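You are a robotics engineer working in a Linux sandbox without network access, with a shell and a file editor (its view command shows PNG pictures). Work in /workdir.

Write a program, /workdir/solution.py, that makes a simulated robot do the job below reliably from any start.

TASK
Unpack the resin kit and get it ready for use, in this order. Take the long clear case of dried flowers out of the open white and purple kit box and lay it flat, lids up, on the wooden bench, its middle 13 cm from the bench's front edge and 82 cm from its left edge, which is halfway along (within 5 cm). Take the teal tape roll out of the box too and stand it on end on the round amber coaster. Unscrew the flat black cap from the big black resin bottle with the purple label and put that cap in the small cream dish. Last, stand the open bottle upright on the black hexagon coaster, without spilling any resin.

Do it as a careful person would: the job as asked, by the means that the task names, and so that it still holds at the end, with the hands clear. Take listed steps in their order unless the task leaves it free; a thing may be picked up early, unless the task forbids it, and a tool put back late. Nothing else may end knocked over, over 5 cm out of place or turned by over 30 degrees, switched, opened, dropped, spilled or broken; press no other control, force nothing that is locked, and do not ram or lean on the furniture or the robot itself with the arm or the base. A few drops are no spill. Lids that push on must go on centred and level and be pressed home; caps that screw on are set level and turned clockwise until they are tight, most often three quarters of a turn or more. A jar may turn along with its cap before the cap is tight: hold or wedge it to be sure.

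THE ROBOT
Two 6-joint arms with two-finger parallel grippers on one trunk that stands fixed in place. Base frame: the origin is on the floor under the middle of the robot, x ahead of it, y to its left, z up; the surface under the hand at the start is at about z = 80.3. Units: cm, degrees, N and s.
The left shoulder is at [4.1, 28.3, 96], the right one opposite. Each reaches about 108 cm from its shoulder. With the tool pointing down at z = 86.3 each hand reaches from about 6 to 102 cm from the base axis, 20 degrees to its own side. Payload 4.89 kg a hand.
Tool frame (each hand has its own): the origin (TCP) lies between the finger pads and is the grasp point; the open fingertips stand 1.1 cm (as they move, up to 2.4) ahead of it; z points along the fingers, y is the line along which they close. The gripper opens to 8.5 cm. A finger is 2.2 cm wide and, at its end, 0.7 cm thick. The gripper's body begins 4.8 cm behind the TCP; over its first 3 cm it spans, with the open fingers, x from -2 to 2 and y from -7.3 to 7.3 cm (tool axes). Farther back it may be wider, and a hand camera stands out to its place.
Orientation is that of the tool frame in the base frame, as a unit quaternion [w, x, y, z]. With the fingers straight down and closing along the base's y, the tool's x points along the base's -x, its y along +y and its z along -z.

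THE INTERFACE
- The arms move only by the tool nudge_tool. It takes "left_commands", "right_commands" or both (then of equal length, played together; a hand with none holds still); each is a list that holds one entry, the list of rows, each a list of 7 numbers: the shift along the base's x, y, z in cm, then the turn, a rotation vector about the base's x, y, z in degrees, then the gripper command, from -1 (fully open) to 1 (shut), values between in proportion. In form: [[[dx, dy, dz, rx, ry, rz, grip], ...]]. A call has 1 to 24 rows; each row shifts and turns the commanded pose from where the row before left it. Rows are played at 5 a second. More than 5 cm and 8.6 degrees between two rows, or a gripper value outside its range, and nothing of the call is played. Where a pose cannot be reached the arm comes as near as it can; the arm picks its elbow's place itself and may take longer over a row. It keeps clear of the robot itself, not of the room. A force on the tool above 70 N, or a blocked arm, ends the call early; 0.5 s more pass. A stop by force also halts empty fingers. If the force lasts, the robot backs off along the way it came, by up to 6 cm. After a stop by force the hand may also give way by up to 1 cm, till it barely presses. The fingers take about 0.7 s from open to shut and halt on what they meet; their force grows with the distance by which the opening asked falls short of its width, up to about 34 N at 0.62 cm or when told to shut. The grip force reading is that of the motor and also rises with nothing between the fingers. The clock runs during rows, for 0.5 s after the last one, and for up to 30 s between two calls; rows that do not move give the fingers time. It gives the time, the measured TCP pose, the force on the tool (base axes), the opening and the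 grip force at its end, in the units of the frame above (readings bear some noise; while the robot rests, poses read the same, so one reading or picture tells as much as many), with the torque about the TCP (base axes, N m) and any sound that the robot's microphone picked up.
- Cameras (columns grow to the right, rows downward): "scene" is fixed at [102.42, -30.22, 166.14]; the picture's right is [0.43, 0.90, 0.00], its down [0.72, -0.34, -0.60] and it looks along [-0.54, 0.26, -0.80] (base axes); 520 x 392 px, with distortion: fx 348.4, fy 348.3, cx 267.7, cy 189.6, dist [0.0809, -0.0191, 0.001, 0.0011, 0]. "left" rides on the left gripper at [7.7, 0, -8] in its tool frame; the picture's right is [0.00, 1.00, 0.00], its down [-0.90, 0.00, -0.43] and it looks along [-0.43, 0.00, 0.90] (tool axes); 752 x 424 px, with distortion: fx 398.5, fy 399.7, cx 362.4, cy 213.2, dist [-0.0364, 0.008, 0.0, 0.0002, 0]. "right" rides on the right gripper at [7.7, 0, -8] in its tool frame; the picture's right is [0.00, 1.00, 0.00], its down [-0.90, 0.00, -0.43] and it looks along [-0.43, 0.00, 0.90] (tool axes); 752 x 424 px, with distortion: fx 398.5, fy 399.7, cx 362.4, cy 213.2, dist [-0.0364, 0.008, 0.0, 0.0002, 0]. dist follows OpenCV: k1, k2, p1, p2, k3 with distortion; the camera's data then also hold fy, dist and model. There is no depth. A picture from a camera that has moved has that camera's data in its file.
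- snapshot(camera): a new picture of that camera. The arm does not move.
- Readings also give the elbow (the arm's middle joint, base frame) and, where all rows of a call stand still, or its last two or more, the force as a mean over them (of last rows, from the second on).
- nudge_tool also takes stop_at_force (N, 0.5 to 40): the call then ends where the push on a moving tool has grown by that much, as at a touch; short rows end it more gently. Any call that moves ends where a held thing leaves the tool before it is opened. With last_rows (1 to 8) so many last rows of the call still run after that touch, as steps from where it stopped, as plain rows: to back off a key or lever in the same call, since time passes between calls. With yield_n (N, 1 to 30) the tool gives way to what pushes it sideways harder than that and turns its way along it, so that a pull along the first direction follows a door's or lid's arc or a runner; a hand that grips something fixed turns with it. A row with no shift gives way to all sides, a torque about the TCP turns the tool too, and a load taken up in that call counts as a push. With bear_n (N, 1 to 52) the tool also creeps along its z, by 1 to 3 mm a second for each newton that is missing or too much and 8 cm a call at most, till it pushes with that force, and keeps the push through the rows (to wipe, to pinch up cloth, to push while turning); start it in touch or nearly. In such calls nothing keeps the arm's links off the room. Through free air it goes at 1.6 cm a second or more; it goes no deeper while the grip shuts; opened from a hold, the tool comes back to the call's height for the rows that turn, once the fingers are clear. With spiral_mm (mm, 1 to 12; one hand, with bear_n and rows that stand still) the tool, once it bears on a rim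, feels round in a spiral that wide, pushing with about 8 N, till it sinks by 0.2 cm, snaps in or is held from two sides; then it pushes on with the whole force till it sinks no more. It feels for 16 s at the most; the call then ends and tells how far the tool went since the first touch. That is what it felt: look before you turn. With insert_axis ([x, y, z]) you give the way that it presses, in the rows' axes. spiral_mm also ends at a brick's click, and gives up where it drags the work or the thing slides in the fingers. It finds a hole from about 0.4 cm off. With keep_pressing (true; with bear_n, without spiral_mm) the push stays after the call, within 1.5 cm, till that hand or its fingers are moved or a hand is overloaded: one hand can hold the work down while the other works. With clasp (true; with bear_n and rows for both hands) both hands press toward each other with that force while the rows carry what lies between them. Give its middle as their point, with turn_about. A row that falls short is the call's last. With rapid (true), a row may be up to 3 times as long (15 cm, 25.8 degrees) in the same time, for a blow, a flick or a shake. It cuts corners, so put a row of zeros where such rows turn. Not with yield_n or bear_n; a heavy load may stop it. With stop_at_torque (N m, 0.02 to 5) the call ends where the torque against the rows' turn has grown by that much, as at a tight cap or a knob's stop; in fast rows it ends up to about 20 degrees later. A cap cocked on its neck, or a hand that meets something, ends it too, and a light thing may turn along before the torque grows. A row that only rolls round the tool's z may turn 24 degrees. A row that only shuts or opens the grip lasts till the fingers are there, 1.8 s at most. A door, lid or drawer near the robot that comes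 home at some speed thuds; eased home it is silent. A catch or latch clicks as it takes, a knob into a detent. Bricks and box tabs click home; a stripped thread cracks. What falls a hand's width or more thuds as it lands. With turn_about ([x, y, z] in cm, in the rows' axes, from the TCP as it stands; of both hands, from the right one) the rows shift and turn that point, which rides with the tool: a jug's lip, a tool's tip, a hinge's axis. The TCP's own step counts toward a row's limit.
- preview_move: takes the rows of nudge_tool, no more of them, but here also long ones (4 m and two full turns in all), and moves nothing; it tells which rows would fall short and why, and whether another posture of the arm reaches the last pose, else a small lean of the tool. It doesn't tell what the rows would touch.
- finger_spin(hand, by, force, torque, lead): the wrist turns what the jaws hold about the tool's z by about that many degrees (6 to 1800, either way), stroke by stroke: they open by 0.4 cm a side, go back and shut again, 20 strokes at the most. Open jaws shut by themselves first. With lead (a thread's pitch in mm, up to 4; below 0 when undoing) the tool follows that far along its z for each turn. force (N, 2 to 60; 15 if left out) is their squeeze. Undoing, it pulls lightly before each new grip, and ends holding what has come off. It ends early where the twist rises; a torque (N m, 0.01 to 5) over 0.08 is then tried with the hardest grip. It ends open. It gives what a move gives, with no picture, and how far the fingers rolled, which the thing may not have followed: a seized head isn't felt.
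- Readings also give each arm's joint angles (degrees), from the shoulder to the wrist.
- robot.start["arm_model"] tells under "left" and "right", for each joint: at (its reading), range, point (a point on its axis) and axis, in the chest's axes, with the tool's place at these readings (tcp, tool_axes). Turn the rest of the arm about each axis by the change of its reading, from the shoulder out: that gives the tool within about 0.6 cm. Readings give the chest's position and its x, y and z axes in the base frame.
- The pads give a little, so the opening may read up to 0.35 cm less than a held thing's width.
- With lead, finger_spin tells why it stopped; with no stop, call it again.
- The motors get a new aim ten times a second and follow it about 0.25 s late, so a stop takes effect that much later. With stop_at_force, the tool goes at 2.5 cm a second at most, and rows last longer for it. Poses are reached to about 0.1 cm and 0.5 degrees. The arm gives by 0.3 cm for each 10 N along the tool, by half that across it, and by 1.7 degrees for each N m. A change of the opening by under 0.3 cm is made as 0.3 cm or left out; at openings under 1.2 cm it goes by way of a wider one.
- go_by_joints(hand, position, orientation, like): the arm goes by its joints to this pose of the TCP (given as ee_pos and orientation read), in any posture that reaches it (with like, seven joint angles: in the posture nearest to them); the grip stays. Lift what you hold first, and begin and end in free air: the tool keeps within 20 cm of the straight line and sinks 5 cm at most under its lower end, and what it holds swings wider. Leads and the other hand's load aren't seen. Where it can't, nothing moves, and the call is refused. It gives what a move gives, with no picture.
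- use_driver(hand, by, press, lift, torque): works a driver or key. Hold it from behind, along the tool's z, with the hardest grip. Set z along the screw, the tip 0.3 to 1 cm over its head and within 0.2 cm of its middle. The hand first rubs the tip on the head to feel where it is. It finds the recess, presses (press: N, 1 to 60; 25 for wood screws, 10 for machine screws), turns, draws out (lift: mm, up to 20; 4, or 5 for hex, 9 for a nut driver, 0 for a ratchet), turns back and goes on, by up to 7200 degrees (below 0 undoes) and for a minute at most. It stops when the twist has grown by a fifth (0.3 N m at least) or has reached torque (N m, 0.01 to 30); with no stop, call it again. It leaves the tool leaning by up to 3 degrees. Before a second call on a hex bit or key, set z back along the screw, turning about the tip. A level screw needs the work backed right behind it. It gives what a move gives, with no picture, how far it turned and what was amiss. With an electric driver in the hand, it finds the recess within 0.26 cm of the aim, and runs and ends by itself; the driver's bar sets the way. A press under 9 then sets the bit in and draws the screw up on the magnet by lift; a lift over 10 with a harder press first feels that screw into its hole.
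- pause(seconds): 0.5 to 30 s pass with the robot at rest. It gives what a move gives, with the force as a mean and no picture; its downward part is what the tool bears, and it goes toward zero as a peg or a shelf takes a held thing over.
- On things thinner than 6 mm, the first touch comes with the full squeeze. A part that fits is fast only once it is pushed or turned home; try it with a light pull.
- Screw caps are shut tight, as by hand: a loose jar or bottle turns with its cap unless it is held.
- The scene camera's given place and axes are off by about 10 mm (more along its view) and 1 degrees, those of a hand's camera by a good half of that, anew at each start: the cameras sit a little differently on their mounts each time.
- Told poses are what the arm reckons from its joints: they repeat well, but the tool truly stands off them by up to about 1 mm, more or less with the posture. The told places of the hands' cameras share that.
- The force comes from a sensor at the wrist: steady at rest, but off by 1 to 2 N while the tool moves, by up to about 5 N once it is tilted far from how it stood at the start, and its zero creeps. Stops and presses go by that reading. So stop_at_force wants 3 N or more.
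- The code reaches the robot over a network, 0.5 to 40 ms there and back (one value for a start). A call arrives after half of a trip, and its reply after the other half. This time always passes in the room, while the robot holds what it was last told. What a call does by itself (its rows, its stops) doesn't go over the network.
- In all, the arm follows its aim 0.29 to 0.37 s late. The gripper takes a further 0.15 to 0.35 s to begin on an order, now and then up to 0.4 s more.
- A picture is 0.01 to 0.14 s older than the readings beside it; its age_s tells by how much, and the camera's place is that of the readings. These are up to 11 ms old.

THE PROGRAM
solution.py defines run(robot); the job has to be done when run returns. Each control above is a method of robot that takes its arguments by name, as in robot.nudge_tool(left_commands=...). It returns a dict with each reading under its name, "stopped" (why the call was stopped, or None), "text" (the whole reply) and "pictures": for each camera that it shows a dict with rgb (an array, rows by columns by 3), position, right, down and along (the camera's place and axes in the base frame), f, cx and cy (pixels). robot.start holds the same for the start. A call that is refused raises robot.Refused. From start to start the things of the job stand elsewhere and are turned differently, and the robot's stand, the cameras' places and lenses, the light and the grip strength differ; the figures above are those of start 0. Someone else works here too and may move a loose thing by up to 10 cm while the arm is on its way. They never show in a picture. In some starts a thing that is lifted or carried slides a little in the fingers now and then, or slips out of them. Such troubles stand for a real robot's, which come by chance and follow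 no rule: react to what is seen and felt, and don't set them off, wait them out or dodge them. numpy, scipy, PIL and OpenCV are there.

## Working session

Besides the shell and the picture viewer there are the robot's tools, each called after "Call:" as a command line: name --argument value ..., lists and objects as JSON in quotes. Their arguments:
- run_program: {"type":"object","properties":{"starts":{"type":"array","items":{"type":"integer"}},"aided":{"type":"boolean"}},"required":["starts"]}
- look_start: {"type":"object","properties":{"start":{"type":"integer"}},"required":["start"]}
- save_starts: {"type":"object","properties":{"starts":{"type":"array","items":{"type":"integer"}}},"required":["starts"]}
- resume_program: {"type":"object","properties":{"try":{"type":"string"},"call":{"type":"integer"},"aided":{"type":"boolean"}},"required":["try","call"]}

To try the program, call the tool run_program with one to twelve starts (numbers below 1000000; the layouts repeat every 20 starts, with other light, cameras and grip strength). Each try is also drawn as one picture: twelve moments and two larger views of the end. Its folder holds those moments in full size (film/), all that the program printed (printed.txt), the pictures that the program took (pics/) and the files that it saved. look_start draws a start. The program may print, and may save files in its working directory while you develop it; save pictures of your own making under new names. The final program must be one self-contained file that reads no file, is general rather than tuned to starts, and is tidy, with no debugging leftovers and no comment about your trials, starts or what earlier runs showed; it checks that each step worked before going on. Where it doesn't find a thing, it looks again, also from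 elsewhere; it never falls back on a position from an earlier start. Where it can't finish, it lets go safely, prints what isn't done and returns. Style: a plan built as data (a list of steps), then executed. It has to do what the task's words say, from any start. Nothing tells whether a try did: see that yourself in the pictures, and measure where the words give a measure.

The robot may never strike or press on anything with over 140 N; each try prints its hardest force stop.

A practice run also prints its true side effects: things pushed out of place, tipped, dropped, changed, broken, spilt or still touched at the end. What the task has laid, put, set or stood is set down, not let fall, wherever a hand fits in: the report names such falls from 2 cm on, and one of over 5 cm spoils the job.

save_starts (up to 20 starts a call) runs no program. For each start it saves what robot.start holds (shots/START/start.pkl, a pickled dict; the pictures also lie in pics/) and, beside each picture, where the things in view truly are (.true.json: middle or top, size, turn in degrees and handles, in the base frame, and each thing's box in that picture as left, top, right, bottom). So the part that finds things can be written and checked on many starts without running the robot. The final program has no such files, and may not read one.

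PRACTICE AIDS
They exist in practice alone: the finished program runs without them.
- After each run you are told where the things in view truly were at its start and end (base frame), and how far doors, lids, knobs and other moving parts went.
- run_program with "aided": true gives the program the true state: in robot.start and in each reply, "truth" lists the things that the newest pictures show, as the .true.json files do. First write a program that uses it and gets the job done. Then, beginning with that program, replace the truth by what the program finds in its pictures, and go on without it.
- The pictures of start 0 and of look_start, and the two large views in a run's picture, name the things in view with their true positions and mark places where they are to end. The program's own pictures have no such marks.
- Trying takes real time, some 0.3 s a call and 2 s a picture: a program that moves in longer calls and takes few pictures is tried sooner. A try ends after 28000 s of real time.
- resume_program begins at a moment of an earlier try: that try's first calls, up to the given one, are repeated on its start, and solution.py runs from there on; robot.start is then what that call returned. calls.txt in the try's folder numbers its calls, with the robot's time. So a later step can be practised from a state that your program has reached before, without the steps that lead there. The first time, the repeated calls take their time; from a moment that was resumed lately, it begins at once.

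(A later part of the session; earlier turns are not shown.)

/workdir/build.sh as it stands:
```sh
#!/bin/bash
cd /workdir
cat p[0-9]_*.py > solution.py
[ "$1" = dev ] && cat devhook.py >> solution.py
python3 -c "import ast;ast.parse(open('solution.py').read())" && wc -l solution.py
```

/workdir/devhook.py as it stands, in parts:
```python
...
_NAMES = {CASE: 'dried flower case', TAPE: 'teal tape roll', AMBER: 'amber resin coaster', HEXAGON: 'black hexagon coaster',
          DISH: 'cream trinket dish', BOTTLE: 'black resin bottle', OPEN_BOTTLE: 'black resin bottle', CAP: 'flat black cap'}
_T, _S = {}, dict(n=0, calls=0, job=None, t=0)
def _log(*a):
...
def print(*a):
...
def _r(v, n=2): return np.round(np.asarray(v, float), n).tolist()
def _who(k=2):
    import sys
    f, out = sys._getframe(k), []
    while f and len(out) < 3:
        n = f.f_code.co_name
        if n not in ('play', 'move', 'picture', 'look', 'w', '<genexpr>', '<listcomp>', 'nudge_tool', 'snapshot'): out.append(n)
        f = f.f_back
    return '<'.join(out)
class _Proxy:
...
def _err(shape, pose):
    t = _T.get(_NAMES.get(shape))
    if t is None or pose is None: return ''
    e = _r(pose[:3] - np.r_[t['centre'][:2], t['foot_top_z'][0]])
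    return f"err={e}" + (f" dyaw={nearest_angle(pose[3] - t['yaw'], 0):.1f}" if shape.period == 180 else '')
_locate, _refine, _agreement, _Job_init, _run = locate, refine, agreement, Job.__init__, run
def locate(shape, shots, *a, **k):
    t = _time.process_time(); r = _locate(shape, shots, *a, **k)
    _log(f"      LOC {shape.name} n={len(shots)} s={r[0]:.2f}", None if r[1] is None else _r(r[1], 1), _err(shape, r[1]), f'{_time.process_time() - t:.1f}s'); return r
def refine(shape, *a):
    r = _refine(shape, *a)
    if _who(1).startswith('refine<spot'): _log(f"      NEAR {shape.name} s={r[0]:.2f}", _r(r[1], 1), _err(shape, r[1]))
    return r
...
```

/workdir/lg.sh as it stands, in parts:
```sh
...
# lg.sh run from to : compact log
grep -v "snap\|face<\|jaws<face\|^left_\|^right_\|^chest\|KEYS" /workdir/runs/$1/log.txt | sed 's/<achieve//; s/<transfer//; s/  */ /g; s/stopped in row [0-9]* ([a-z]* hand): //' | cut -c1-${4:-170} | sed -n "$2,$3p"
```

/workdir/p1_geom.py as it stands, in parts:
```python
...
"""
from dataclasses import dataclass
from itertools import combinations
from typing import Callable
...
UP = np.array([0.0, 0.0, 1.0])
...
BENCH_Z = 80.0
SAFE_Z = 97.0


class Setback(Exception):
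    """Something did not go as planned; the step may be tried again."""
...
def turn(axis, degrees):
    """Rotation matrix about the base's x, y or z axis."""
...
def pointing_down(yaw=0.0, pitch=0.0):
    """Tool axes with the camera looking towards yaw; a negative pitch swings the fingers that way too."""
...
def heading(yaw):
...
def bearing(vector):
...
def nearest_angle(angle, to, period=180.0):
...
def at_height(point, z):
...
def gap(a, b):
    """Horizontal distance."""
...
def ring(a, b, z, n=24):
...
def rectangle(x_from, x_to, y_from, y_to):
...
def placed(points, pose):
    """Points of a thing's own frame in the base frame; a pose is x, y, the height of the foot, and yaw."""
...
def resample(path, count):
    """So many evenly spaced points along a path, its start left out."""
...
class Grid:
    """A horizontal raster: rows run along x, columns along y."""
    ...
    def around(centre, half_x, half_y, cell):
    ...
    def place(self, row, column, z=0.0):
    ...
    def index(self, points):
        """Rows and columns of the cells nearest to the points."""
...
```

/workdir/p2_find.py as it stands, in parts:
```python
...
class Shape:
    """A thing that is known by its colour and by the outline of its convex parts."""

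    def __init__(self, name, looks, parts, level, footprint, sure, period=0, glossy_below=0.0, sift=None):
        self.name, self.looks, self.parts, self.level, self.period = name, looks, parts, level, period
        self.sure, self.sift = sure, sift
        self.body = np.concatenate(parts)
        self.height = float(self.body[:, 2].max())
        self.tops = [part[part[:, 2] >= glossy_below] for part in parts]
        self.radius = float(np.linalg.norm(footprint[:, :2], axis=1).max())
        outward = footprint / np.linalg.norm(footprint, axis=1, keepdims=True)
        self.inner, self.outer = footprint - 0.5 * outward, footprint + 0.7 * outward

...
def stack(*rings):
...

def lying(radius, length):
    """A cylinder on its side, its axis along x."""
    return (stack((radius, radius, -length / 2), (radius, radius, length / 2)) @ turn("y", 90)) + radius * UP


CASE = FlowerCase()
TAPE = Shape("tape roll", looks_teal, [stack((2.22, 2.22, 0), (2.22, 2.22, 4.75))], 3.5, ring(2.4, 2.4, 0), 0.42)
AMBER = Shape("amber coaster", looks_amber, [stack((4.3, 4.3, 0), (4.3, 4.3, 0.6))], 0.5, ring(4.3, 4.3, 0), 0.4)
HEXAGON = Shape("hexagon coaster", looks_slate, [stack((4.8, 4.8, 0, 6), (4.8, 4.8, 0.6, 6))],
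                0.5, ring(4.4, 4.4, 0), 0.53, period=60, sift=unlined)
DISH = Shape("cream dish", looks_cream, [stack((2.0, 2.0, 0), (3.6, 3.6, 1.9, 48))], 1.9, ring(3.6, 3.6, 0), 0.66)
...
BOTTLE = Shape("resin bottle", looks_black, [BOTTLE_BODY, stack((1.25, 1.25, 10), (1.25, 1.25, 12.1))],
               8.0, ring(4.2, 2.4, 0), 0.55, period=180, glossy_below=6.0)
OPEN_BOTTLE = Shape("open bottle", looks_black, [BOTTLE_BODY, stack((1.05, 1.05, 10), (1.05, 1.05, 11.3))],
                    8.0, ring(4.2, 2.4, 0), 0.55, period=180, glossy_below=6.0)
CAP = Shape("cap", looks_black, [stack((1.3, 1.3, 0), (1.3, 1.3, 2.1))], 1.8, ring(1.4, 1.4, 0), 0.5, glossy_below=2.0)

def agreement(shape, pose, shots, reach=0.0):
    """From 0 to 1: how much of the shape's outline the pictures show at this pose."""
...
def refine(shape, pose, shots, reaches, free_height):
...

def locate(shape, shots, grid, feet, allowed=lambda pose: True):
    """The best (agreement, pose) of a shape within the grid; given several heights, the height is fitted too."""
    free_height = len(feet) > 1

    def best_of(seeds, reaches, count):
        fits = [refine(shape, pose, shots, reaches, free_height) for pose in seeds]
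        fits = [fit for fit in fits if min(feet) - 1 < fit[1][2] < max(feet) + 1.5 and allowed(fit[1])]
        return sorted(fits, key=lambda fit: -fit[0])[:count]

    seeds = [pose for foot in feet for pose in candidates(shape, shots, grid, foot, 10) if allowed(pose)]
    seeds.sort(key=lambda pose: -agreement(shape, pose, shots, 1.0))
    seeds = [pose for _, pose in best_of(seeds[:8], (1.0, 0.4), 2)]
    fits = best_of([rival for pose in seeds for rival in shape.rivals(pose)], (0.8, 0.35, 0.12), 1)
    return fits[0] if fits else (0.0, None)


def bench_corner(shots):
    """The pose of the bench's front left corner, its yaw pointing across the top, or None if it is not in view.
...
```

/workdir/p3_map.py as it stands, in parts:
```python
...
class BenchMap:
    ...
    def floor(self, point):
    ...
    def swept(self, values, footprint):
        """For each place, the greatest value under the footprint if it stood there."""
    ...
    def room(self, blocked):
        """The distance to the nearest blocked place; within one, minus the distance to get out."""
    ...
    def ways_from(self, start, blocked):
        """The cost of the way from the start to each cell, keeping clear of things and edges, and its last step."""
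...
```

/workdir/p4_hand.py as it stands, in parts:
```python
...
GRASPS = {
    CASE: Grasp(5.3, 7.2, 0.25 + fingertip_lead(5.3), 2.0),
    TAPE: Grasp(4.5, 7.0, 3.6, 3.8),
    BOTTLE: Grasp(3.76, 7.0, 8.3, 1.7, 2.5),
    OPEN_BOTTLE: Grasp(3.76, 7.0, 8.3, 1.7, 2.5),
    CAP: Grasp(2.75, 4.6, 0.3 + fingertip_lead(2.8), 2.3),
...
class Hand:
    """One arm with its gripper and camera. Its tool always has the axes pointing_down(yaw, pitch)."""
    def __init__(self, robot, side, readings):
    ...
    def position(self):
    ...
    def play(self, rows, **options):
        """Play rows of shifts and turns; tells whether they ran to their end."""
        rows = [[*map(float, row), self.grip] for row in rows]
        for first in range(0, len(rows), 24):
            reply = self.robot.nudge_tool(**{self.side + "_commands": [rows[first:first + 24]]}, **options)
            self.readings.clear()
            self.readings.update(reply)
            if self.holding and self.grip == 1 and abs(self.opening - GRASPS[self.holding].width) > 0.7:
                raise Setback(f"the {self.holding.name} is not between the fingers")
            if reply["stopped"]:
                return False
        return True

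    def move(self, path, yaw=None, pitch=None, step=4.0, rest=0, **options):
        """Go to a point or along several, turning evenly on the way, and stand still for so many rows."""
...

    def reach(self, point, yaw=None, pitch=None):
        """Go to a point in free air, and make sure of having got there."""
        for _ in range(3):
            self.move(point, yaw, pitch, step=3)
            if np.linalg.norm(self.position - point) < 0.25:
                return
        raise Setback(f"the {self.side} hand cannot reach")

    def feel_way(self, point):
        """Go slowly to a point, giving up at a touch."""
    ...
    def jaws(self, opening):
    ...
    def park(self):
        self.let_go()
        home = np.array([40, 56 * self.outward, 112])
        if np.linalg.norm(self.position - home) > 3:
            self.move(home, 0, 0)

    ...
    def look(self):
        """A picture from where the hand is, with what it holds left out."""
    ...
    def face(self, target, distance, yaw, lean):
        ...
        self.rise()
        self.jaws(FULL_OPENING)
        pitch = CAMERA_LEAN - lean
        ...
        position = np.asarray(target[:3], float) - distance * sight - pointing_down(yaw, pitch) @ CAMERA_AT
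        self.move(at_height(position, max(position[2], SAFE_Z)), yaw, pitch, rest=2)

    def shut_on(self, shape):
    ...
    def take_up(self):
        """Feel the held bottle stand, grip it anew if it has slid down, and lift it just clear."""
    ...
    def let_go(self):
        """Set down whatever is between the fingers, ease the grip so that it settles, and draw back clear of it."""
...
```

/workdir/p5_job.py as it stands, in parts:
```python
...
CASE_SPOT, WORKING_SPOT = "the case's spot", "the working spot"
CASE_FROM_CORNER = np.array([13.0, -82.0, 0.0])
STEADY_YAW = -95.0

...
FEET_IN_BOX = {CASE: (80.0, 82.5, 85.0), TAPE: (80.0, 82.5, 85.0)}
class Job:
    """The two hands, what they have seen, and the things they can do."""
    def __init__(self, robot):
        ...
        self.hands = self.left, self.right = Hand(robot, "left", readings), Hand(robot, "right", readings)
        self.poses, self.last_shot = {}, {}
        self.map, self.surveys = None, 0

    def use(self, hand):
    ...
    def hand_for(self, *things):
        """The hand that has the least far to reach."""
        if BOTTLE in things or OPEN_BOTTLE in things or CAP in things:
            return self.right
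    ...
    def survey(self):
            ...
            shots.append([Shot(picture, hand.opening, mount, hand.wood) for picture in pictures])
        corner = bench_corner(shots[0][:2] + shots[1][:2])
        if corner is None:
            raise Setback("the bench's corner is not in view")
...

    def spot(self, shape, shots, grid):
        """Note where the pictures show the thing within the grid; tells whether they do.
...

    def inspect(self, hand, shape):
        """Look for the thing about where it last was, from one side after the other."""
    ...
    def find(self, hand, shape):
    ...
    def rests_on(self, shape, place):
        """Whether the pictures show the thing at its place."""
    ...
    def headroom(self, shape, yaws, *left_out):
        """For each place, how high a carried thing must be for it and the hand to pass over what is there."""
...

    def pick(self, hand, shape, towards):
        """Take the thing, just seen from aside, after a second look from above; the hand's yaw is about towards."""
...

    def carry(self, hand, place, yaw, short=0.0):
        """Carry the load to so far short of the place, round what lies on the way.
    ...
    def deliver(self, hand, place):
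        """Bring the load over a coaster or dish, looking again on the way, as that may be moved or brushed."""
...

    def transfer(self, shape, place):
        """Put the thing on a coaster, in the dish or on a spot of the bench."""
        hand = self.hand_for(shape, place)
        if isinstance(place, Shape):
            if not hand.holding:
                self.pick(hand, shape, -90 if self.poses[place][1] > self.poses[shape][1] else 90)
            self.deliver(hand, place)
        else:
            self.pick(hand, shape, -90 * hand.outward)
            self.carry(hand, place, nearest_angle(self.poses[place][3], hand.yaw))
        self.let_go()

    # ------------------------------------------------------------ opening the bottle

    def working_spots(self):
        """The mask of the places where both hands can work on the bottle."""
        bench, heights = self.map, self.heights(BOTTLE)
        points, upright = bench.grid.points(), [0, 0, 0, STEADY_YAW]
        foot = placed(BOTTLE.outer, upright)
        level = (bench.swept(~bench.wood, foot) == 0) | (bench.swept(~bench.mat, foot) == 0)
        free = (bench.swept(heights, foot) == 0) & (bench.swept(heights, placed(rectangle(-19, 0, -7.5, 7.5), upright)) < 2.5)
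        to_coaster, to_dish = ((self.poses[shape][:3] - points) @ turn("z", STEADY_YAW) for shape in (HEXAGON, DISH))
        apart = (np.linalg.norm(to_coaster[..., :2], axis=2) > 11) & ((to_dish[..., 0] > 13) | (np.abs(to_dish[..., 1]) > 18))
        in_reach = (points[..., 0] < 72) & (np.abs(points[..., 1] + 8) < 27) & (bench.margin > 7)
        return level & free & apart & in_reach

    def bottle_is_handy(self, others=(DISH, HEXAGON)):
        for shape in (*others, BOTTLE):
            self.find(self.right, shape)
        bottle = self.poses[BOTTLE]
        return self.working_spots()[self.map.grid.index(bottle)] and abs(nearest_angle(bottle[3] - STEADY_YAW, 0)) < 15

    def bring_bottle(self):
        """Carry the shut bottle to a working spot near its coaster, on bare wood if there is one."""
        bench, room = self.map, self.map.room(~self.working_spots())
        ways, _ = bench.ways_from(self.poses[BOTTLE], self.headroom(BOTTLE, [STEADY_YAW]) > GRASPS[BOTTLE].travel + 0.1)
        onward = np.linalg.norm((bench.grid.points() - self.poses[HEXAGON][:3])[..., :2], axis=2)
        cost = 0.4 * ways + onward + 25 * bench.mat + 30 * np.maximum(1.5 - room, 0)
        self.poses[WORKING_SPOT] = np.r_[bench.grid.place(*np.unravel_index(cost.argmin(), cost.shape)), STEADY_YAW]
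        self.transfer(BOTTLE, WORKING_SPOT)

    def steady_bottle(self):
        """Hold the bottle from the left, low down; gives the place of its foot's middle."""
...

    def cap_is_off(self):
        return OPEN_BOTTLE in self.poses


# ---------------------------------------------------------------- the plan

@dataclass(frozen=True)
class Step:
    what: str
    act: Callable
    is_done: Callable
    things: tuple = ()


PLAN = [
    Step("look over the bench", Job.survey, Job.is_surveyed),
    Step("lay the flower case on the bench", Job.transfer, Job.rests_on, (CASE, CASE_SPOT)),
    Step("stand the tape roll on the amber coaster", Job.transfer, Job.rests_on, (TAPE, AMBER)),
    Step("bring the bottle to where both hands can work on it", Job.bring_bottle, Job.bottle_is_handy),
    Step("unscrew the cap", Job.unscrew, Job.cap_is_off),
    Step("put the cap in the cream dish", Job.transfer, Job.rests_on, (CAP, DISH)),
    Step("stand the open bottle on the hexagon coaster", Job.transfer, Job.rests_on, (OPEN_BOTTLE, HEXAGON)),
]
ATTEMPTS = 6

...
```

Call:
resume_program --try "011_start30" --call 79 --aided true

```text
start 30: the program ran to its end; ended at 158 s after 166 calls; force stops 0; side effects: none; picture: runs/013_start30/film.png
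truly, at the start (base frame, cm): dried flower case middle [74.6, -4.7, 85.9], turned -90.0 degrees; craft bench top [43.5, -20.0, 80.0], turned -90.0 degrees; teal tape roll middle [77.0, 5.0, 85.2], turned -90.0 degrees; amber resin coaster middle [38.2, 25.2, 80.3], turned 107.0 degrees; black resin bottle middle [78.2, -32.0, 86.0], turned -105.0 degrees; cream trinket dish middle [35.4, -51.3, 81.0], turned -102.0 degrees; black hexagon coaster middle [36.3, 6.0, 80.3], turned 157.0 degrees; flat black cap middle [78.2, -32.0, 91.4], turned -105.0 degrees; pink blossom lid middle [73.1, 0.6, 86.5], turned to -0.0 degrees (shut 0.0, open 100.0); dried pink blossom middle [73.3, 0.5, 85.7], turned 132.0 degrees; blue blossom lid middle [73.1, -1.5, 86.5], turned to -0.0 degrees (shut 0.0, open 100.0); small powder brush middle [68.8, 28.5, 80.4], turned -85.0 degrees; purple sprig lid middle [76.1, 0.6, 86.5], turned to -0.0 degrees (shut 0.0, open 100.0); dried blue blossom middle [73.1, -1.7, 85.7], turned -95.0 degrees; dried leaf middle [73.4, -1.3, 85.5], turned -65.0 degrees; dried purple sprig middle [75.9, 0.5, 85.7], turned 6.0 degrees
truly, at the end (base frame, cm): dried flower case middle [44.1, -20.3, 80.5], turned -90.0 degrees; craft bench top [43.5, -20.0, 80.0], turned -90.0 degrees; teal tape roll middle [38.4, 25.3, 83.1], turned -81.0 degrees; amber resin coaster middle [38.2, 25.2, 80.3], turned 107.0 degrees; black resin bottle middle [78.2, -32.0, 86.0], turned -105.0 degrees; cream trinket dish middle [35.4, -51.3, 81.0], turned -102.0 degrees; black hexagon coaster middle [36.3, 6.0, 80.3], turned 157.0 degrees; deep paperweight mould middle [61.0, -55.5, 81.0], turned -90.0 degrees; square tile mould middle [67.5, -56.0, 80.4], turned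 -96.0 degrees; bookmark mould middle [60.5, -66.0, 80.3], turned -86.0 degrees; gold jump ring middle [66.2, -37.2, 80.4], turned -90.0 degrees; gold jump ring middle [65.8, -36.4, 80.4], turned 60.0 degrees; gold jump ring middle [67.1, -37.6, 80.4], turned -40.0 degrees; gold jump ring middle [68.0, -37.4, 80.4], turned 10.0 degrees; large zip bag middle [68.5, -37.7, 80.5]; key ring middle [67.1, -33.0, 81.0], turned 50.0 degrees
truly, parts that move: pink blossom lid turns from 0 (shut) to 100 (open) degrees: -0 at the start, -0 to -0 on the way, -0 at the end; blue blossom lid turns from 0 (shut) to 100 (open) degrees: -0 at the start, -0 to -0 on the way, -0 at the end; purple sprig lid turns from 0 (shut) to 100 (open) degrees: -0 at the start, -0 to -0 on the way, -0 at the end
98 -14.5
22  . . . B B B B . . . .
26  . . . . B B . . . . .
30  . . . . B B . . . . .
34  . . . . . . . . . . .
38  . . . . . . . . . . .
83 0
22  . . . B B B B B . . .
26  . . . B B B B . . . .
30  . . . . . . . . . . .
34  . . . . . . . . . . .
38  . . . . . . . . . . .
97 0
22  . . . . B B . . . . .
26  . . . . . . . . . . .
30  . . . . . . . . . . .
34  . . . . . . . . . . .
38  . . . . . . . . . . .
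```

```bash
cd /workdir; for r in 010_start9 010_start12 011_start35 011_start37; do echo == $r; grep -v "snap" runs/$r/log.txt | grep -B3 -A1 "###.*not between" | sed 's/<achieve//; s/<transfer//; s/  */ /g; s/stopped in row [0-9]* ([a-z]* hand): //' | cut -c1-200; done; grep -l MOVED runs/01*/log.txt; grep -h MOVED runs/01*/log.txt
```

```text
== 010_start9
 58 116.3 carry<deliver l p=[77.07, 5.0, 94.41] F=[0.2, -0.6, -0.2] w=4.52 rel=[0.0, 0.0, -1.4] yaw=-90.0 tilt=0 
 59 121.8 carry<deliver l p=[59.16, 19.44, 87.36] F=[0.6, -0.4, -0.3] w=4.48 rel=[-0.1, 0.1, -1.4] yaw=-85.0 tilt=0 
 60 124.3 carry<deliver l p=[52.33, 11.48, 87.35] F=[0.5, 0.5, 0.0] w=3.4 rel=[-1.0, 0.6, -4.9] yaw=-82.0 tilt=0 the held thing left the tool 
### stand the tape roll on the amber coaster: the tape roll is not between the fingers
 61 125.5 touch_down<let_go<let_go l p=[52.36, 11.51, 87.2] F=[0.0, 0.1, 1.1] w=0.0 TOUCH 
== 010_start12
 59 120.4 jaws<shut_on<pick l p=[77.09, 14.97, 86.63] F=[0.4, -0.1, 0.6] w=4.53 rel=[0.0, 0.0, -1.4] yaw=-90.0 tilt=0 
 60 122.8 carry<deliver l p=[77.05, 14.98, 94.38] F=[0.8, 0.0, -0.9] w=4.53 rel=[-0.0, 0.0, -1.4] yaw=-90.0 tilt=0 
 61 126.8 carry<deliver l p=[68.82, 28.51, 87.42] F=[0.6, 0.1, 0.0] w=1.67 rel=[3.2, -0.4, -5.0] yaw=-79.0 tilt=0 the held thing left the tool 
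### stand the tape roll on the amber coaster: the tape roll is not between the fingers
 62 128.6 touch_down<let_go<let_go l p=[68.8, 28.51, 86.59] F=[0.8, 0.2, 1.1] w=0.0 TOUCH 
--
171 345.2 carry<deliver r p=[48.59, 9.94, 96.3] F=[0.4, -0.1, 0.0] w=2.76 rel=[0.0, -0.0, -1.6] yaw=-70.0 tilt=0 
172 350.7 carry<deliver r p=[60.3, -4.42, 84.94] F=[0.6, 0.7, -0.1] w=2.73 rel=[0.0, 0.0, -1.6] yaw=-63.0 tilt=0 
173 352.8 carry<deliver r p=[58.24, -15.29, 84.94] F=[0.0, 0.1, -0.1] w=0.0 rel=[0.8, 6.2, -3.5] yaw=-60.0 tilt=0 the held thing left the tool 
### put the cap in the cream dish: the cap is not between the fingers
174 354.5 rise<let_go<let_go r p=[58.24, -15.33, 97.05] F=[0.3, 0.3, 0.4] w=0.0 
== 011_start35
 60 123.6 jaws<shut_on<pick l p=[82.13, 14.93, 86.67] F=[-0.2, -0.4, 0.0] w=4.52 rel=[-0.0, 0.1, -1.5] yaw=-90.0 tilt=0 
 61 125.9 carry<deliver l p=[82.05, 14.95, 94.42] F=[-0.5, -0.6, -0.5] w=4.52 rel=[-0.0, 0.1, -1.4] yaw=-90.0 tilt=0 
 62 129.9 carry<deliver l p=[76.03, 28.22, 87.42] F=[-0.7, -0.5, -0.8] w=0.39 rel=[2.3, -0.3, -5.0] yaw=-79.0 tilt=0 the held thing left the tool 
### stand the tape roll on the amber coaster: the tape roll is not between the fingers
 63 131.2 let_go<let_go l p=[76.01, 28.21, 87.41] F=[-0.3, -0.5, -0.5] w=0.0 
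--
172 344.0 unscrew<first_failure r p=[46.58, 5.99, 95.26] F=[-0.2, -0.1, 0.0] w=2.77 rel=[0.0, 0.0, -1.5] yaw=-70.0 tilt=0 
173 345.1 carry<deliver r p=[46.58, 5.97, 96.28] F=[0.5, -0.1, 0.0] w=2.77 rel=[0.0, 0.0, -1.5] yaw=-70.0 tilt=0 
174 349.5 carry<deliver r p=[60.93, -0.87, 85.06] F=[0.6, 0.3, 0.7] w=0.0 rel=[-1.0, 3.1, -4.0] yaw=-85.0 tilt=0 the held thing left the tool 
### put the cap in the cream dish: the cap is not between the fingers
175 350.8 let_go<let_go r p=[60.94, -0.89, 85.05] F=[0.2, 0.9, 0.1] w=0.0 
== 011_start37
153 308.9 carry<deliver r p=[61.05, -3.07, 96.29] F=[-0.7, -0.1, -0.4] w=2.76 rel=[-0.0, -0.0, -1.4] yaw=-71.0 tilt=0 
154 314.3 carry<deliver r p=[71.55, -17.71, 84.94] F=[-1.1, 0.6, -0.1] w=2.76 rel=[-0.0, 0.0, -1.3] yaw=-71.0 tilt=0 
155 317.8 carry<deliver r p=[60.75, -36.19, 84.88] F=[-1.1, 1.0, -0.3] w=0.0 rel=[1.5, 4.0, -3.8] yaw=-58.0 tilt=0 the held thing left the tool 
### put the cap in the cream dish: the cap is not between the fingers
156 319.1 let_go<let_go r p=[60.75, -36.19, 84.89] F=[-1.0, 1.1, -0.3] w=0.0 
```

```bash
cd /workdir; for r in 010_start12 011_start35 011_start37; do echo == $r; grep -A22 "###.*cap is not between" runs/$r/log.txt | grep "snap\|LOC\|NEAR\|AGREE" | sed 's/<achieve//; s/<transfer//; s/  */ /g' | cut -c1-150; done; cat dev.py
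```

```text
== 010_start12
182 snap 38 right inspect
 LOC cream dish n=1 s=0.83 [51.3, -54.8, 80.3, 0.0] err=[-0.18, 0.07, 0.3] 0.1s
 NEAR cream dish s=0.83 [51.3, -54.8, 80.3, 0.0] err=[-0.17, 0.05, 0.3]
184 snap 39 right inspect
 LOC cap n=1 s=0.67 [59.1, -9.1, 80.3, 0.0] err=[0.07, -0.03, 0.0] 0.1s
 NEAR cap s=0.13 [58.1, -14.8, 80.3, 85.4] err=[-0.87, -5.67, 0.0]
186 snap 40 right pick
 LOC cap n=2 s=0.62 [59.1, -9.1, 80.3, 0.0] err=[0.05, -0.01, 0.0] 0.2s
 NEAR cap s=0.62 [59.1, -9.1, 80.3, 0.0] err=[0.05, -0.02, 0.0]
189 snap 41 right pick
== 011_start35
184 snap 38 right inspect
 LOC cream dish n=1 s=0.87 [48.2, -55.2, 80.3, 0.0] err=[-0.31, 0.08, 0.3] 0.1s
 NEAR cream dish s=0.87 [48.2, -55.2, 80.3, 0.0] err=[-0.3, 0.08, 0.3]
186 snap 39 right inspect
 LOC cap n=1 s=0.61 [59.5, 2.1, 80.3, 0.0] err=[-0.35, -0.07, 0.3] 0.1s
 NEAR cap s=0.15 [62.9, -1.4, 80.3, 85.0] err=[3.05, -3.6, 0.3]
188 snap 40 right pick
 LOC cap n=2 s=0.45 [59.8, 1.9, 80.3, 0.0] err=[-0.1, -0.31, 0.3] 0.2s
 NEAR cap s=0.45 [59.8, 1.9, 80.3, 0.0] err=[-0.1, -0.31, 0.3]
== 011_start37
165 snap 34 right inspect
 LOC cream dish n=1 s=0.82 [60.6, -64.2, 80.3, 0.0] err=[-0.35, 0.07, 0.3] 0.1s
 NEAR cream dish s=0.82 [60.6, -64.2, 80.3, 0.0] err=[-0.35, 0.07, 0.3]
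167 snap 35 right inspect
 LOC cap n=1 s=0.73 [61.9, -32.3, 80.3, 0.0] err=[-0.33, -0.07, 0.3] 0.1s
 NEAR cap s=0.00 [60.8, -36.2, 80.3, 85.1] err=[-1.45, -3.99, 0.3]
169 snap 36 right pick
 LOC cap n=2 s=0.56 [62.1, -32.4, 80.3, 0.0] err=[-0.11, -0.23, 0.3] 0.2s
 NEAR cap s=0.56 [62.1, -32.4, 80.3, 0.0] err=[-0.11, -0.24, 0.3]
import pickle,glob,os,time,sys
src=''.join(open(f'/workdir/{f}').read() for f in sorted(os.listdir('/workdir')) if f[0]=='p' and f[1].isdigit() and f.endswith('.py'))
exec(compile(src,'all','exec'))
from sn import load,truth,mont
RUNS=[os.path.basename(r) for r in sorted(glob.glob('/workdir/runs/00[56]_*'))]
MOUNTS=pickle.load(open('/workdir/mounts.pkl','rb'))
_w={}
def woodref(run,h):
    if (run,h) not in _w:
        s=[Shot(load(run,h+'_'+t)['pic'],8.5) for t in ('front1','front2')]
        _w[run,h]=np.median(np.concatenate([x.log_colour()[x.clear>0] for x in s]),0)
    return _w[run,h]
def shot(run,tag,k=0):
    fs=sorted(glob.glob(f'/workdir/runs/{run}/snap_*_{tag}.pkl'))
    if len(fs)<=k: return None,None
    h=os.path.basename(fs[k]).split('_')[2]; d=pickle.load(open(fs[k],'rb'))
    return Shot(d['pic'],d['width'],MOUNTS[run,h],woodref(run,h)),d
def draw(s,shape,pose,im=None):
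    im=s.rgb.copy() if im is None else im
    a,b=shape.probes(pose,s,0)
    for p in ((a+b)/2 if shape is not CASE else a): cv2.circle(im,tuple(int(round(v)) for v in p),1,(0,255,0),-1)
    return im
```

```bash
cd /workdir; python3 - <<'EOF'
import re
def sub(f,a,b):
    s=open(f).read(); assert s.count(a)==1,(f,a,s.count(a)); open(f,'w').write(s.replace(a,b))
# ---- p1
sub('p1_geom.py','from dataclasses import dataclass\n','from collections import Counter\nfrom dataclasses import dataclass\n')
sub('p1_geom.py','SAFE_Z = 97.0\n','SAFE_Z = 97.0\nWRIST_BEHIND_TCP = 26.0\nLEAST_REACH = 34.0  # from shoulder to wrist; any nearer and the elbow may meet the trunk\n')
# ---- p2
sub('p2_find.py','''    def __init__(self, name, looks, parts, level, footprint, sure, period=0, glossy_below=0.0, sift=None):
        self.name, self.looks, self.parts, self.level, self.period = name, looks, parts, level, period
        self.sure, self.sift = sure, sift
''','''    def __init__(self, name, looks, parts, level, footprint, sure, period=0, glossy_below=0.0, sift=None, toppled=None):
        self.name, self.looks, self.parts, self.level, self.period = name, looks, parts, level, period
        self.sure, self.sift = sure, sift
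        self.forms = (self, toppled) if toppled else (self,)
''')
sub('p2_find.py','''def lying(radius, length):
    """A cylinder on its side, its axis along x."""
    return (stack((radius, radius, -length / 2), (radius, radius, length / 2)) @ turn("y", 90)) + radius * UP
''','''def cylinder(name, looks, radius, length, level, sure, glossy_below=0.0):
    """A cylinder that stands on end, or else lies with its axis along its own x."""
    body = stack((radius, radius, 0), (radius, radius, length))
    plan = rectangle(-length / 2, length / 2, -radius, radius)
    toppled = Shape(name, looks, [(body - length / 2 * UP) @ turn("y", 90) + radius * UP], radius,
                    resample(np.vstack([plan, plan[0]]), 24), sure, period=180)
    return Shape(name, looks, [body], level, ring(1.08 * radius, 1.08 * radius, 0), sure,
                 glossy_below=glossy_below, toppled=toppled)
''')
sub('p2_find.py','''TAPE = Shape("tape roll", looks_teal, [stack((2.22, 2.22, 0), (2.22, 2.22, 4.75))], 3.5, ring(2.4, 2.4, 0), 0.42)''','''TAPE = cylinder("tape roll", looks_teal, 2.22, 4.75, 3.5, 0.42)''')
sub('p2_find.py','''CAP = Shape("cap", looks_black, [stack((1.3, 1.3, 0), (1.3, 1.3, 2.1))], 1.8, ring(1.4, 1.4, 0), 0.5, glossy_below=2.0)''','''CAP = cylinder("cap", looks_black, 1.3, 2.1, 1.8, 0.5, glossy_below=2.0)''')
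sub('p2_find.py','def locate(shape, shots, grid, feet, allowed=lambda pose: True):','def locate(shape, shots, grid, feet, allowed):')
# ---- p4
sub('p4_hand.py','''            if self.holding and self.grip == 1 and abs(self.opening - GRASPS[self.holding].width) > 0.7:
''','''            if self.holding and self.grip == 1 and not -0.85 < self.opening - GRASPS[self.holding].width < 0.7:
''')
sub('p4_hand.py','''    def reach(self, point, yaw=None, pitch=None):''','''    def fly(self, point, yaw, pitch, rest=0):
        """Go towards a point high over the bench, bending the way so that the arm never folds too far."""
        path = resample(np.array([self.position, point]), 10)
        fingers = np.array([pointing_down(*angles)[:, 2] for angles in np.linspace(self.angles, (yaw, pitch), 11)[1:]])
        wrists = (path - WRIST_BEHIND_TCP * fingers)[:, :2] - self.shoulder
        path[:, :2] += wrists * np.maximum(LEAST_REACH / np.linalg.norm(wrists, axis=1, keepdims=True) - 1, 0)
        self.move(path, yaw, pitch, rest=rest)

    def reach(self, point, yaw=None, pitch=None):''')
sub('p4_hand.py','self.move(home, 0, 0)','self.fly(home, 0, 0)')
sub('p4_hand.py','self.move(at_height(position, max(position[2], SAFE_Z)), yaw, pitch, rest=2)','self.fly(at_height(position, max(position[2], SAFE_Z)), yaw, pitch, rest=2)')
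# ---- p5
sub('p5_job.py','''        self.poses, self.last_shot = {}, {}
        self.map, self.surveys = None, 0
''','''        self.poses, self.forms, self.last_shot = {}, {}, {}
        self.corner, self.map = None, None
        self.surveys, self.misses = 0, Counter()
''')
sub('p5_job.py','''        """The hand that has the least far to reach."""
''','''        """The hand that already holds something, or else has the least far to reach."""
        if self.left.holding or self.right.holding:
            return self.left if self.left.holding else self.right
''')
sub('p5_job.py','''        corner = bench_corner(shots[0][:2] + shots[1][:2])
''','''        corner = self.corner = bench_corner(shots[0][:2] + shots[1][:2])
''')
s=open('p5_job.py').read()
a=s.index('    def spot(self'); b=s.index('    def inspect(self')
s=s[:a]+'''    def is_on_bench(self, pose):
        across, along, _ = (pose[:3] - self.corner[:3]) @ turn("z", self.corner[3])
        return across > 0 > along

    def spot(self, shape, shots, grid):
        """Note where the pictures show the thing within the grid, and whether it has toppled; tells whether they do.

        Less evidence is needed for the place where it is expected.
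        """
        last, feet = self.poses.get(shape), (BENCH_Z + 0.3,)
        if last is None or last[2] > BENCH_Z + 1.5 or gap(last, grid.centre) > 1:
            feet = FEET_IN_BOX.get(shape, feet)
        best = 0.0
        for form in shape.forms:
            fits = [locate(form, shots, grid, feet, self.is_on_bench)]
            if last is not None:
                fits.append(refine(form, last, shots, (0.8, 0.35, 0.12), len(feet) > 1))
            for score, pose in fits:
                expected = last is not None and pose is not None and gap(pose, last) < 1.5
                merit = score + 0.08 * expected - 0.05 * (form is not shape)
                if score > shape.sure * (0.7 if expected else 1) and merit > best:
                    best, self.poses[shape], self.forms[shape], self.last_shot[shape] = merit, pose, form, shots[-1]
        return best > 0

'''+s[b:]
a=s.index('    def pick(self'); b=s.index('    def carry(self')
s=s[:a]+'''    def grip_yaw(self, shape, towards):
        """The hand's yaw for a grip from above; round a round thing, it turns after a grip that failed."""
        if self.forms[shape].period:
            return nearest_angle(self.poses[shape][3], towards / 2)
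        return towards - np.sign(towards) * 50 * (self.misses[shape] % 4)

    def look_down_on(self, hand, shape, towards):
        """Take a second look, from above, at a thing just seen from aside; gives its pose."""
        pose = self.poses[shape]
        over = pose[:3] + (shape.height + 9.5) * UP - 3 * heading(bearing(pose[:2] - hand.shoulder))
        hand.move([at_height(over, max(over[2], SAFE_Z)), over], self.grip_yaw(shape, towards), 0, rest=2)
        if not self.spot(shape, [self.last_shot[shape], hand.look()], Grid.around(pose, 12, 12, 0.25)):
            raise Setback(f"the {shape.name} has been moved")
        return self.poses[shape]

    def pick(self, shape, place):
        """Take a thing just seen; on the way to a coaster or dish, the hand's camera will face that."""
        hand, grasp = self.hand_for(shape, place), GRASPS[shape]
        leftward = self.poses[place][1] > self.poses[shape][1] if isinstance(place, Shape) else hand is self.left
        towards = -90 if leftward else 90
        pose = self.look_down_on(self.use(hand), shape, towards)
        hand.jaws(grasp.opening)
        hand.reach(pose[:3] + max(shape.height + 3.5, grasp.height + 2.5) * UP, self.grip_yaw(shape, towards), 0)
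        if agreement(self.forms[shape], pose, [hand.look()], 0.7) < shape.sure / 2:
            raise Setback(f"the {shape.name} has been moved")
        self.misses[shape] += 1
        hand.feel_way(pose[:3] + grasp.height * UP)
        hand.shut_on(shape)
        self.misses[shape] = 0
        if grasp.weight:
            hand.take_up()

'''+s[b:]
a=s.index('    def transfer(self'); b=s.index('    def steady_bottle(self')
s=s[:a]+'''    def transfer(self, shape, place):
        """Put the thing on a coaster, in the dish or on a spot of the bench."""
        hand = self.hand_for(shape, place)
        if not hand.holding:
            self.pick(shape, place)
        if isinstance(place, Shape):
            self.deliver(hand, place)
        else:
            self.carry(hand, place, nearest_angle(self.poses[place][3], hand.yaw))
        self.let_go()

    def free_places(self, shape, elbow_room, lower_than):
        """The mask of the bare, level places within reach that have nothing so high in the room around them."""
        bench, heights, turned = self.map, self.heights(shape), [0, 0, 0, WORKING_YAW]
        foot, points = placed(shape.outer, turned), bench.grid.points()
        level = (bench.swept(~bench.wood, foot) == 0) | (bench.swept(~bench.mat, foot) == 0)
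        free = (bench.swept(heights, foot) == 0) & (bench.swept(heights, placed(elbow_room, turned)) < lower_than)
        return level & free & (bench.margin > 7) & (points[..., 0] < 72) & (np.abs(points[..., 1] + 8) < 27)

    def distances(self, shape):
        return np.linalg.norm(self.map.grid.points()[..., :2] - self.poses[shape][:2], axis=2)

    def shift(self, shape, places, onward):
        """Move the thing to one of the places, near where it is to go afterwards and on bare wood if there is any."""
        bench, blocked = self.map, self.headroom(shape, [WORKING_YAW]) > GRASPS[shape].travel + 0.1
        cost = (0.4 * bench.ways_from(self.poses[shape], blocked)[0] + self.distances(onward)
                + 25 * bench.mat + 30 * np.maximum(1.5 - bench.room(~places), 0))
        self.poses[WORKING_SPOT] = np.r_[bench.grid.place(*np.unravel_index(cost.argmin(), cost.shape)), WORKING_YAW]
        self.transfer(shape, WORKING_SPOT)

    # ------------------------------------------------------------ the tape roll

    def stand_tape(self, place):
        """Stand the roll on its coaster; one that lies on its side is first stood up at a free spot."""
        self.pick(TAPE, place)
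        if self.forms[TAPE] is TAPE:
            self.transfer(TAPE, place)
        else:
            self.shift(TAPE, self.free_places(TAPE, rectangle(-15, 15, -5, 5), 1.0), place)
            self.set_tape_upright()

    def set_tape_upright(self):
        """Take the lying roll with the hand leaning one way, and set it down with the hand leaning the other."""
        hand = self.left
        self.find(hand, TAPE)
        pose = self.look_down_on(hand, TAPE, 2 * WORKING_YAW)
        yaw = nearest_angle(pose[3], WORKING_YAW)
        if self.forms[TAPE] is not TAPE and abs(yaw - WORKING_YAW) < 30:
            hold = at_height(pose, self.map.floor(pose) + 2.9) + heading(yaw)
            hand.jaws(GRASPS[TAPE].opening)
            hand.reach(hold + 7 * UP, yaw, 42)
            hand.feel_way(hold)
            hand.shut_on(TAPE)
            hand.move(hold + 2.5 * UP, step=1)
            hand.move(hand.position, yaw, -48)
            self.let_go()

    def tape_stands(self, place):
        return self.rests_on(TAPE, place) and self.forms[TAPE] is TAPE

    # ------------------------------------------------------------ opening the bottle

    def working_spots(self):
        """The mask of the places where both hands can work on the bottle, clear of its coaster and the dish."""
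        to_dish = (self.poses[DISH][:3] - self.map.grid.points()) @ turn("z", WORKING_YAW)
        apart = (self.distances(HEXAGON) > 11) & ((to_dish[..., 0] > 13) | (np.abs(to_dish[..., 1]) > 18))
        return self.free_places(BOTTLE, rectangle(-19, 0, -7.5, 7.5), 2.5) & apart

    def bottle_is_handy(self, others=(DISH, HEXAGON)):
        for shape in (*others, BOTTLE):
            self.find(self.right, shape)
        bottle = self.poses[BOTTLE]
        return self.working_spots()[self.map.grid.index(bottle)] and abs(nearest_angle(bottle[3] - WORKING_YAW, 0)) < 15

    def bring_bottle(self):
        self.shift(BOTTLE, self.working_spots(), HEXAGON)

'''+s[b:]
s=s.replace('STEADY_YAW','WORKING_YAW')
s=s.replace('''    def cap_is_off(self):
        return OPEN_BOTTLE in self.poses
''','''    def cap_is_off(self):
        return OPEN_BOTTLE in self.poses

    def put_cap(self, place):
        """Put the cap in the dish; if it lies too near the open bottle for the hand to get at it, move that first."""
        if self.right.holding or gap(self.poses[CAP], self.poses[OPEN_BOTTLE]) > 14:
            self.transfer(CAP, place)
        else:
            self.find(self.right, OPEN_BOTTLE)
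            places = self.free_places(OPEN_BOTTLE, rectangle(-10, 10, -8, 8), 5) & (self.distances(CAP) > 16)
            self.shift(OPEN_BOTTLE, places, HEXAGON)

    def cap_is_in(self, place):
        return self.rests_on(CAP, place)
''')
s=s.replace('Job.transfer, Job.rests_on, (TAPE, AMBER))','Job.stand_tape, Job.tape_stands, (AMBER,))').replace('Job.transfer, Job.rests_on, (CAP, DISH))','Job.put_cap, Job.cap_is_in, (DISH,))')
s=s.replace('ATTEMPTS = 6','ATTEMPTS = 8')
open('p5_job.py','w').write(s)
EOF
./build.sh; grep -n "left.holding\|steadying" p5_job.py
```

```text
1209 solution.py
37:        if self.left.holding or self.right.holding:
38:            return self.left if self.left.holding else self.right
315:        left.steadying = True
```

```bash
cd /workdir; sed -i 's/self.look_down_on(hand, TAPE, 2 \* WORKING_YAW)/self.look_down_on(hand, TAPE, -90)/' p5_job.py
cat > faulthook.py <<'EOF'


# ================= dev fault injection (not part of the final file): the program itself lets go / misplaces its belief
_F = dict(drops={}, moves={}, dist={}, rng=None)
_nudge0 = _Proxy.nudge_tool
def _nudge(s, **k):
    h = 'left' if 'left_commands' in k else 'right'
    job = _S['job']; hand = job.left if h == 'left' else job.right
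    shape = hand.holding
    if shape in _F['drops'] and _who().startswith('_nudge<carry') or shape in _F['drops'] and _who().startswith('carry'):
        rows = [list(r) for r in k[h + '_commands'][0]]
        d = _F['dist'].get(shape, 0)
        for i, r in enumerate(rows):
            d += float(np.hypot(r[0], r[1]))
            if d >= _F['drops'][shape]:
                del _F['drops'][shape]
                g = 1 - 2 * (GRASPS[shape].width + 1.2) / 8.5
                new = (rows + [[0.] * 7] * 4)[:i + 4]
                for q in range(i, len(new)): new[q] = new[q][:6] + [g]
                print('INJECT drop', shape.name, 'after', round(d, 1))
                _nudge0(s, **{h + '_commands': [new[-24:] if len(new) <= 24 else new[:24]]})
                if len(new) > 24: _nudge0(s, **{h + '_commands': [new[24:]]})
                return _nudge0(s, **{h + '_commands': [[[0.] * 6 + [1.0]] * 4]})
        _F['dist'][shape] = d
    return _nudge0(s, **k)
_Proxy.nudge_tool = _nudge
def _misplace(job, shape, when):
    if (shape, when) in _F['moves']:
        size = _F['moves'].pop((shape, when))
        for _ in range(50):
            d = size * heading(_F['rng'].uniform(0, 360)); p = job.poses[shape][:3] + d
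            if job.map.margin[job.map.grid.index(p)] > 5 and (p[2] > 82 and d[0] < 1 or job.heights(shape)[job.map.grid.index(p)] < 2.5): break
        print('INJECT move', shape.name, when, _r(d, 1))
        job.poses[shape] = job.poses[shape] + np.r_[d, 0]
        import copy
        shot = job.last_shot[shape] = copy.copy(job.last_shot[shape]); shot.position = shot.position + d
_ldo, _deliver, _carry, _steady = Job.look_down_on, Job.deliver, Job.carry, Job.steady_bottle
def look_down_on(self, hand, shape, towards):
    _misplace(self, shape, 'early'); _ldo(self, hand, shape, towards); _misplace(self, shape, 'late'); return self.poses[shape]
def deliver(self, hand, place):
    _misplace(self, place, 'early'); _deliver(self, hand, place)
def carry(self, hand, place, yaw, short=0.0):
    if short < 10: _misplace(self, place, 'late')
    _carry(self, hand, place, yaw, short)
def steady_bottle(self):
    _misplace(self, BOTTLE, 'steady'); return _steady(self)
Job.look_down_on, Job.deliver, Job.carry, Job.steady_bottle = look_down_on, deliver, carry, steady_bottle
_run2 = run
def run(robot):
    rng = _F['rng'] = np.random.default_rng(int(robot.start['pictures']['left']['rgb'].sum()) % 100000)
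    SCENARIO(rng, _F['drops'], _F['moves'])
    _run2(robot)
EOF
cat > scen.py <<'EOF'
def SCENARIO(rng, drops, moves):
    drops[TAPE] = rng.uniform(2, 12)
    drops[CAP] = rng.uniform(2, 14)
EOF
cat > build.sh <<'EOF'
#!/bin/bash
cd /workdir
cat p[0-9]_*.py > solution.py
[ "$1" = dev -o "$1" = fault ] && cat devhook.py >> solution.py
[ "$1" = fault ] && cat faulthook.py scen.py >> solution.py
python3 -c "import ast;ast.parse(open('solution.py').read())" && wc -l solution.py
EOF
python3 - <<'EOF'
s=open('/workdir/devhook.py').read()
s=s.replace("'nudge_tool', 'snapshot')","'nudge_tool', 'snapshot', '_nudge', 'fly')")
s=s.replace("_T, _S = {}","_NAMES.update({s.forms[-1]: _NAMES[s] for s in (TAPE, CAP)})\n_T, _S = {}")
s=s.replace('f"      LOC {shape.name} n=','f"      LOC {shape.name}{\'~\' * (shape in (TAPE.forms[1], CAP.forms[1]))} n=').replace('f"      NEAR {shape.name} s=','f"      NEAR {shape.name}{\'~\' * (shape in (TAPE.forms[1], CAP.forms[1]))} s=')
s=s.replace("""if shape.period == 180 else '')""","""if shape.period == 180 else '') + (f" TILT={t['tilt']}" if t['tilt'] > 10 else '')""")
open('/workdir/devhook.py','w').write(s)
EOF
./build.sh fault
```

```text
1336 solution.py
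```

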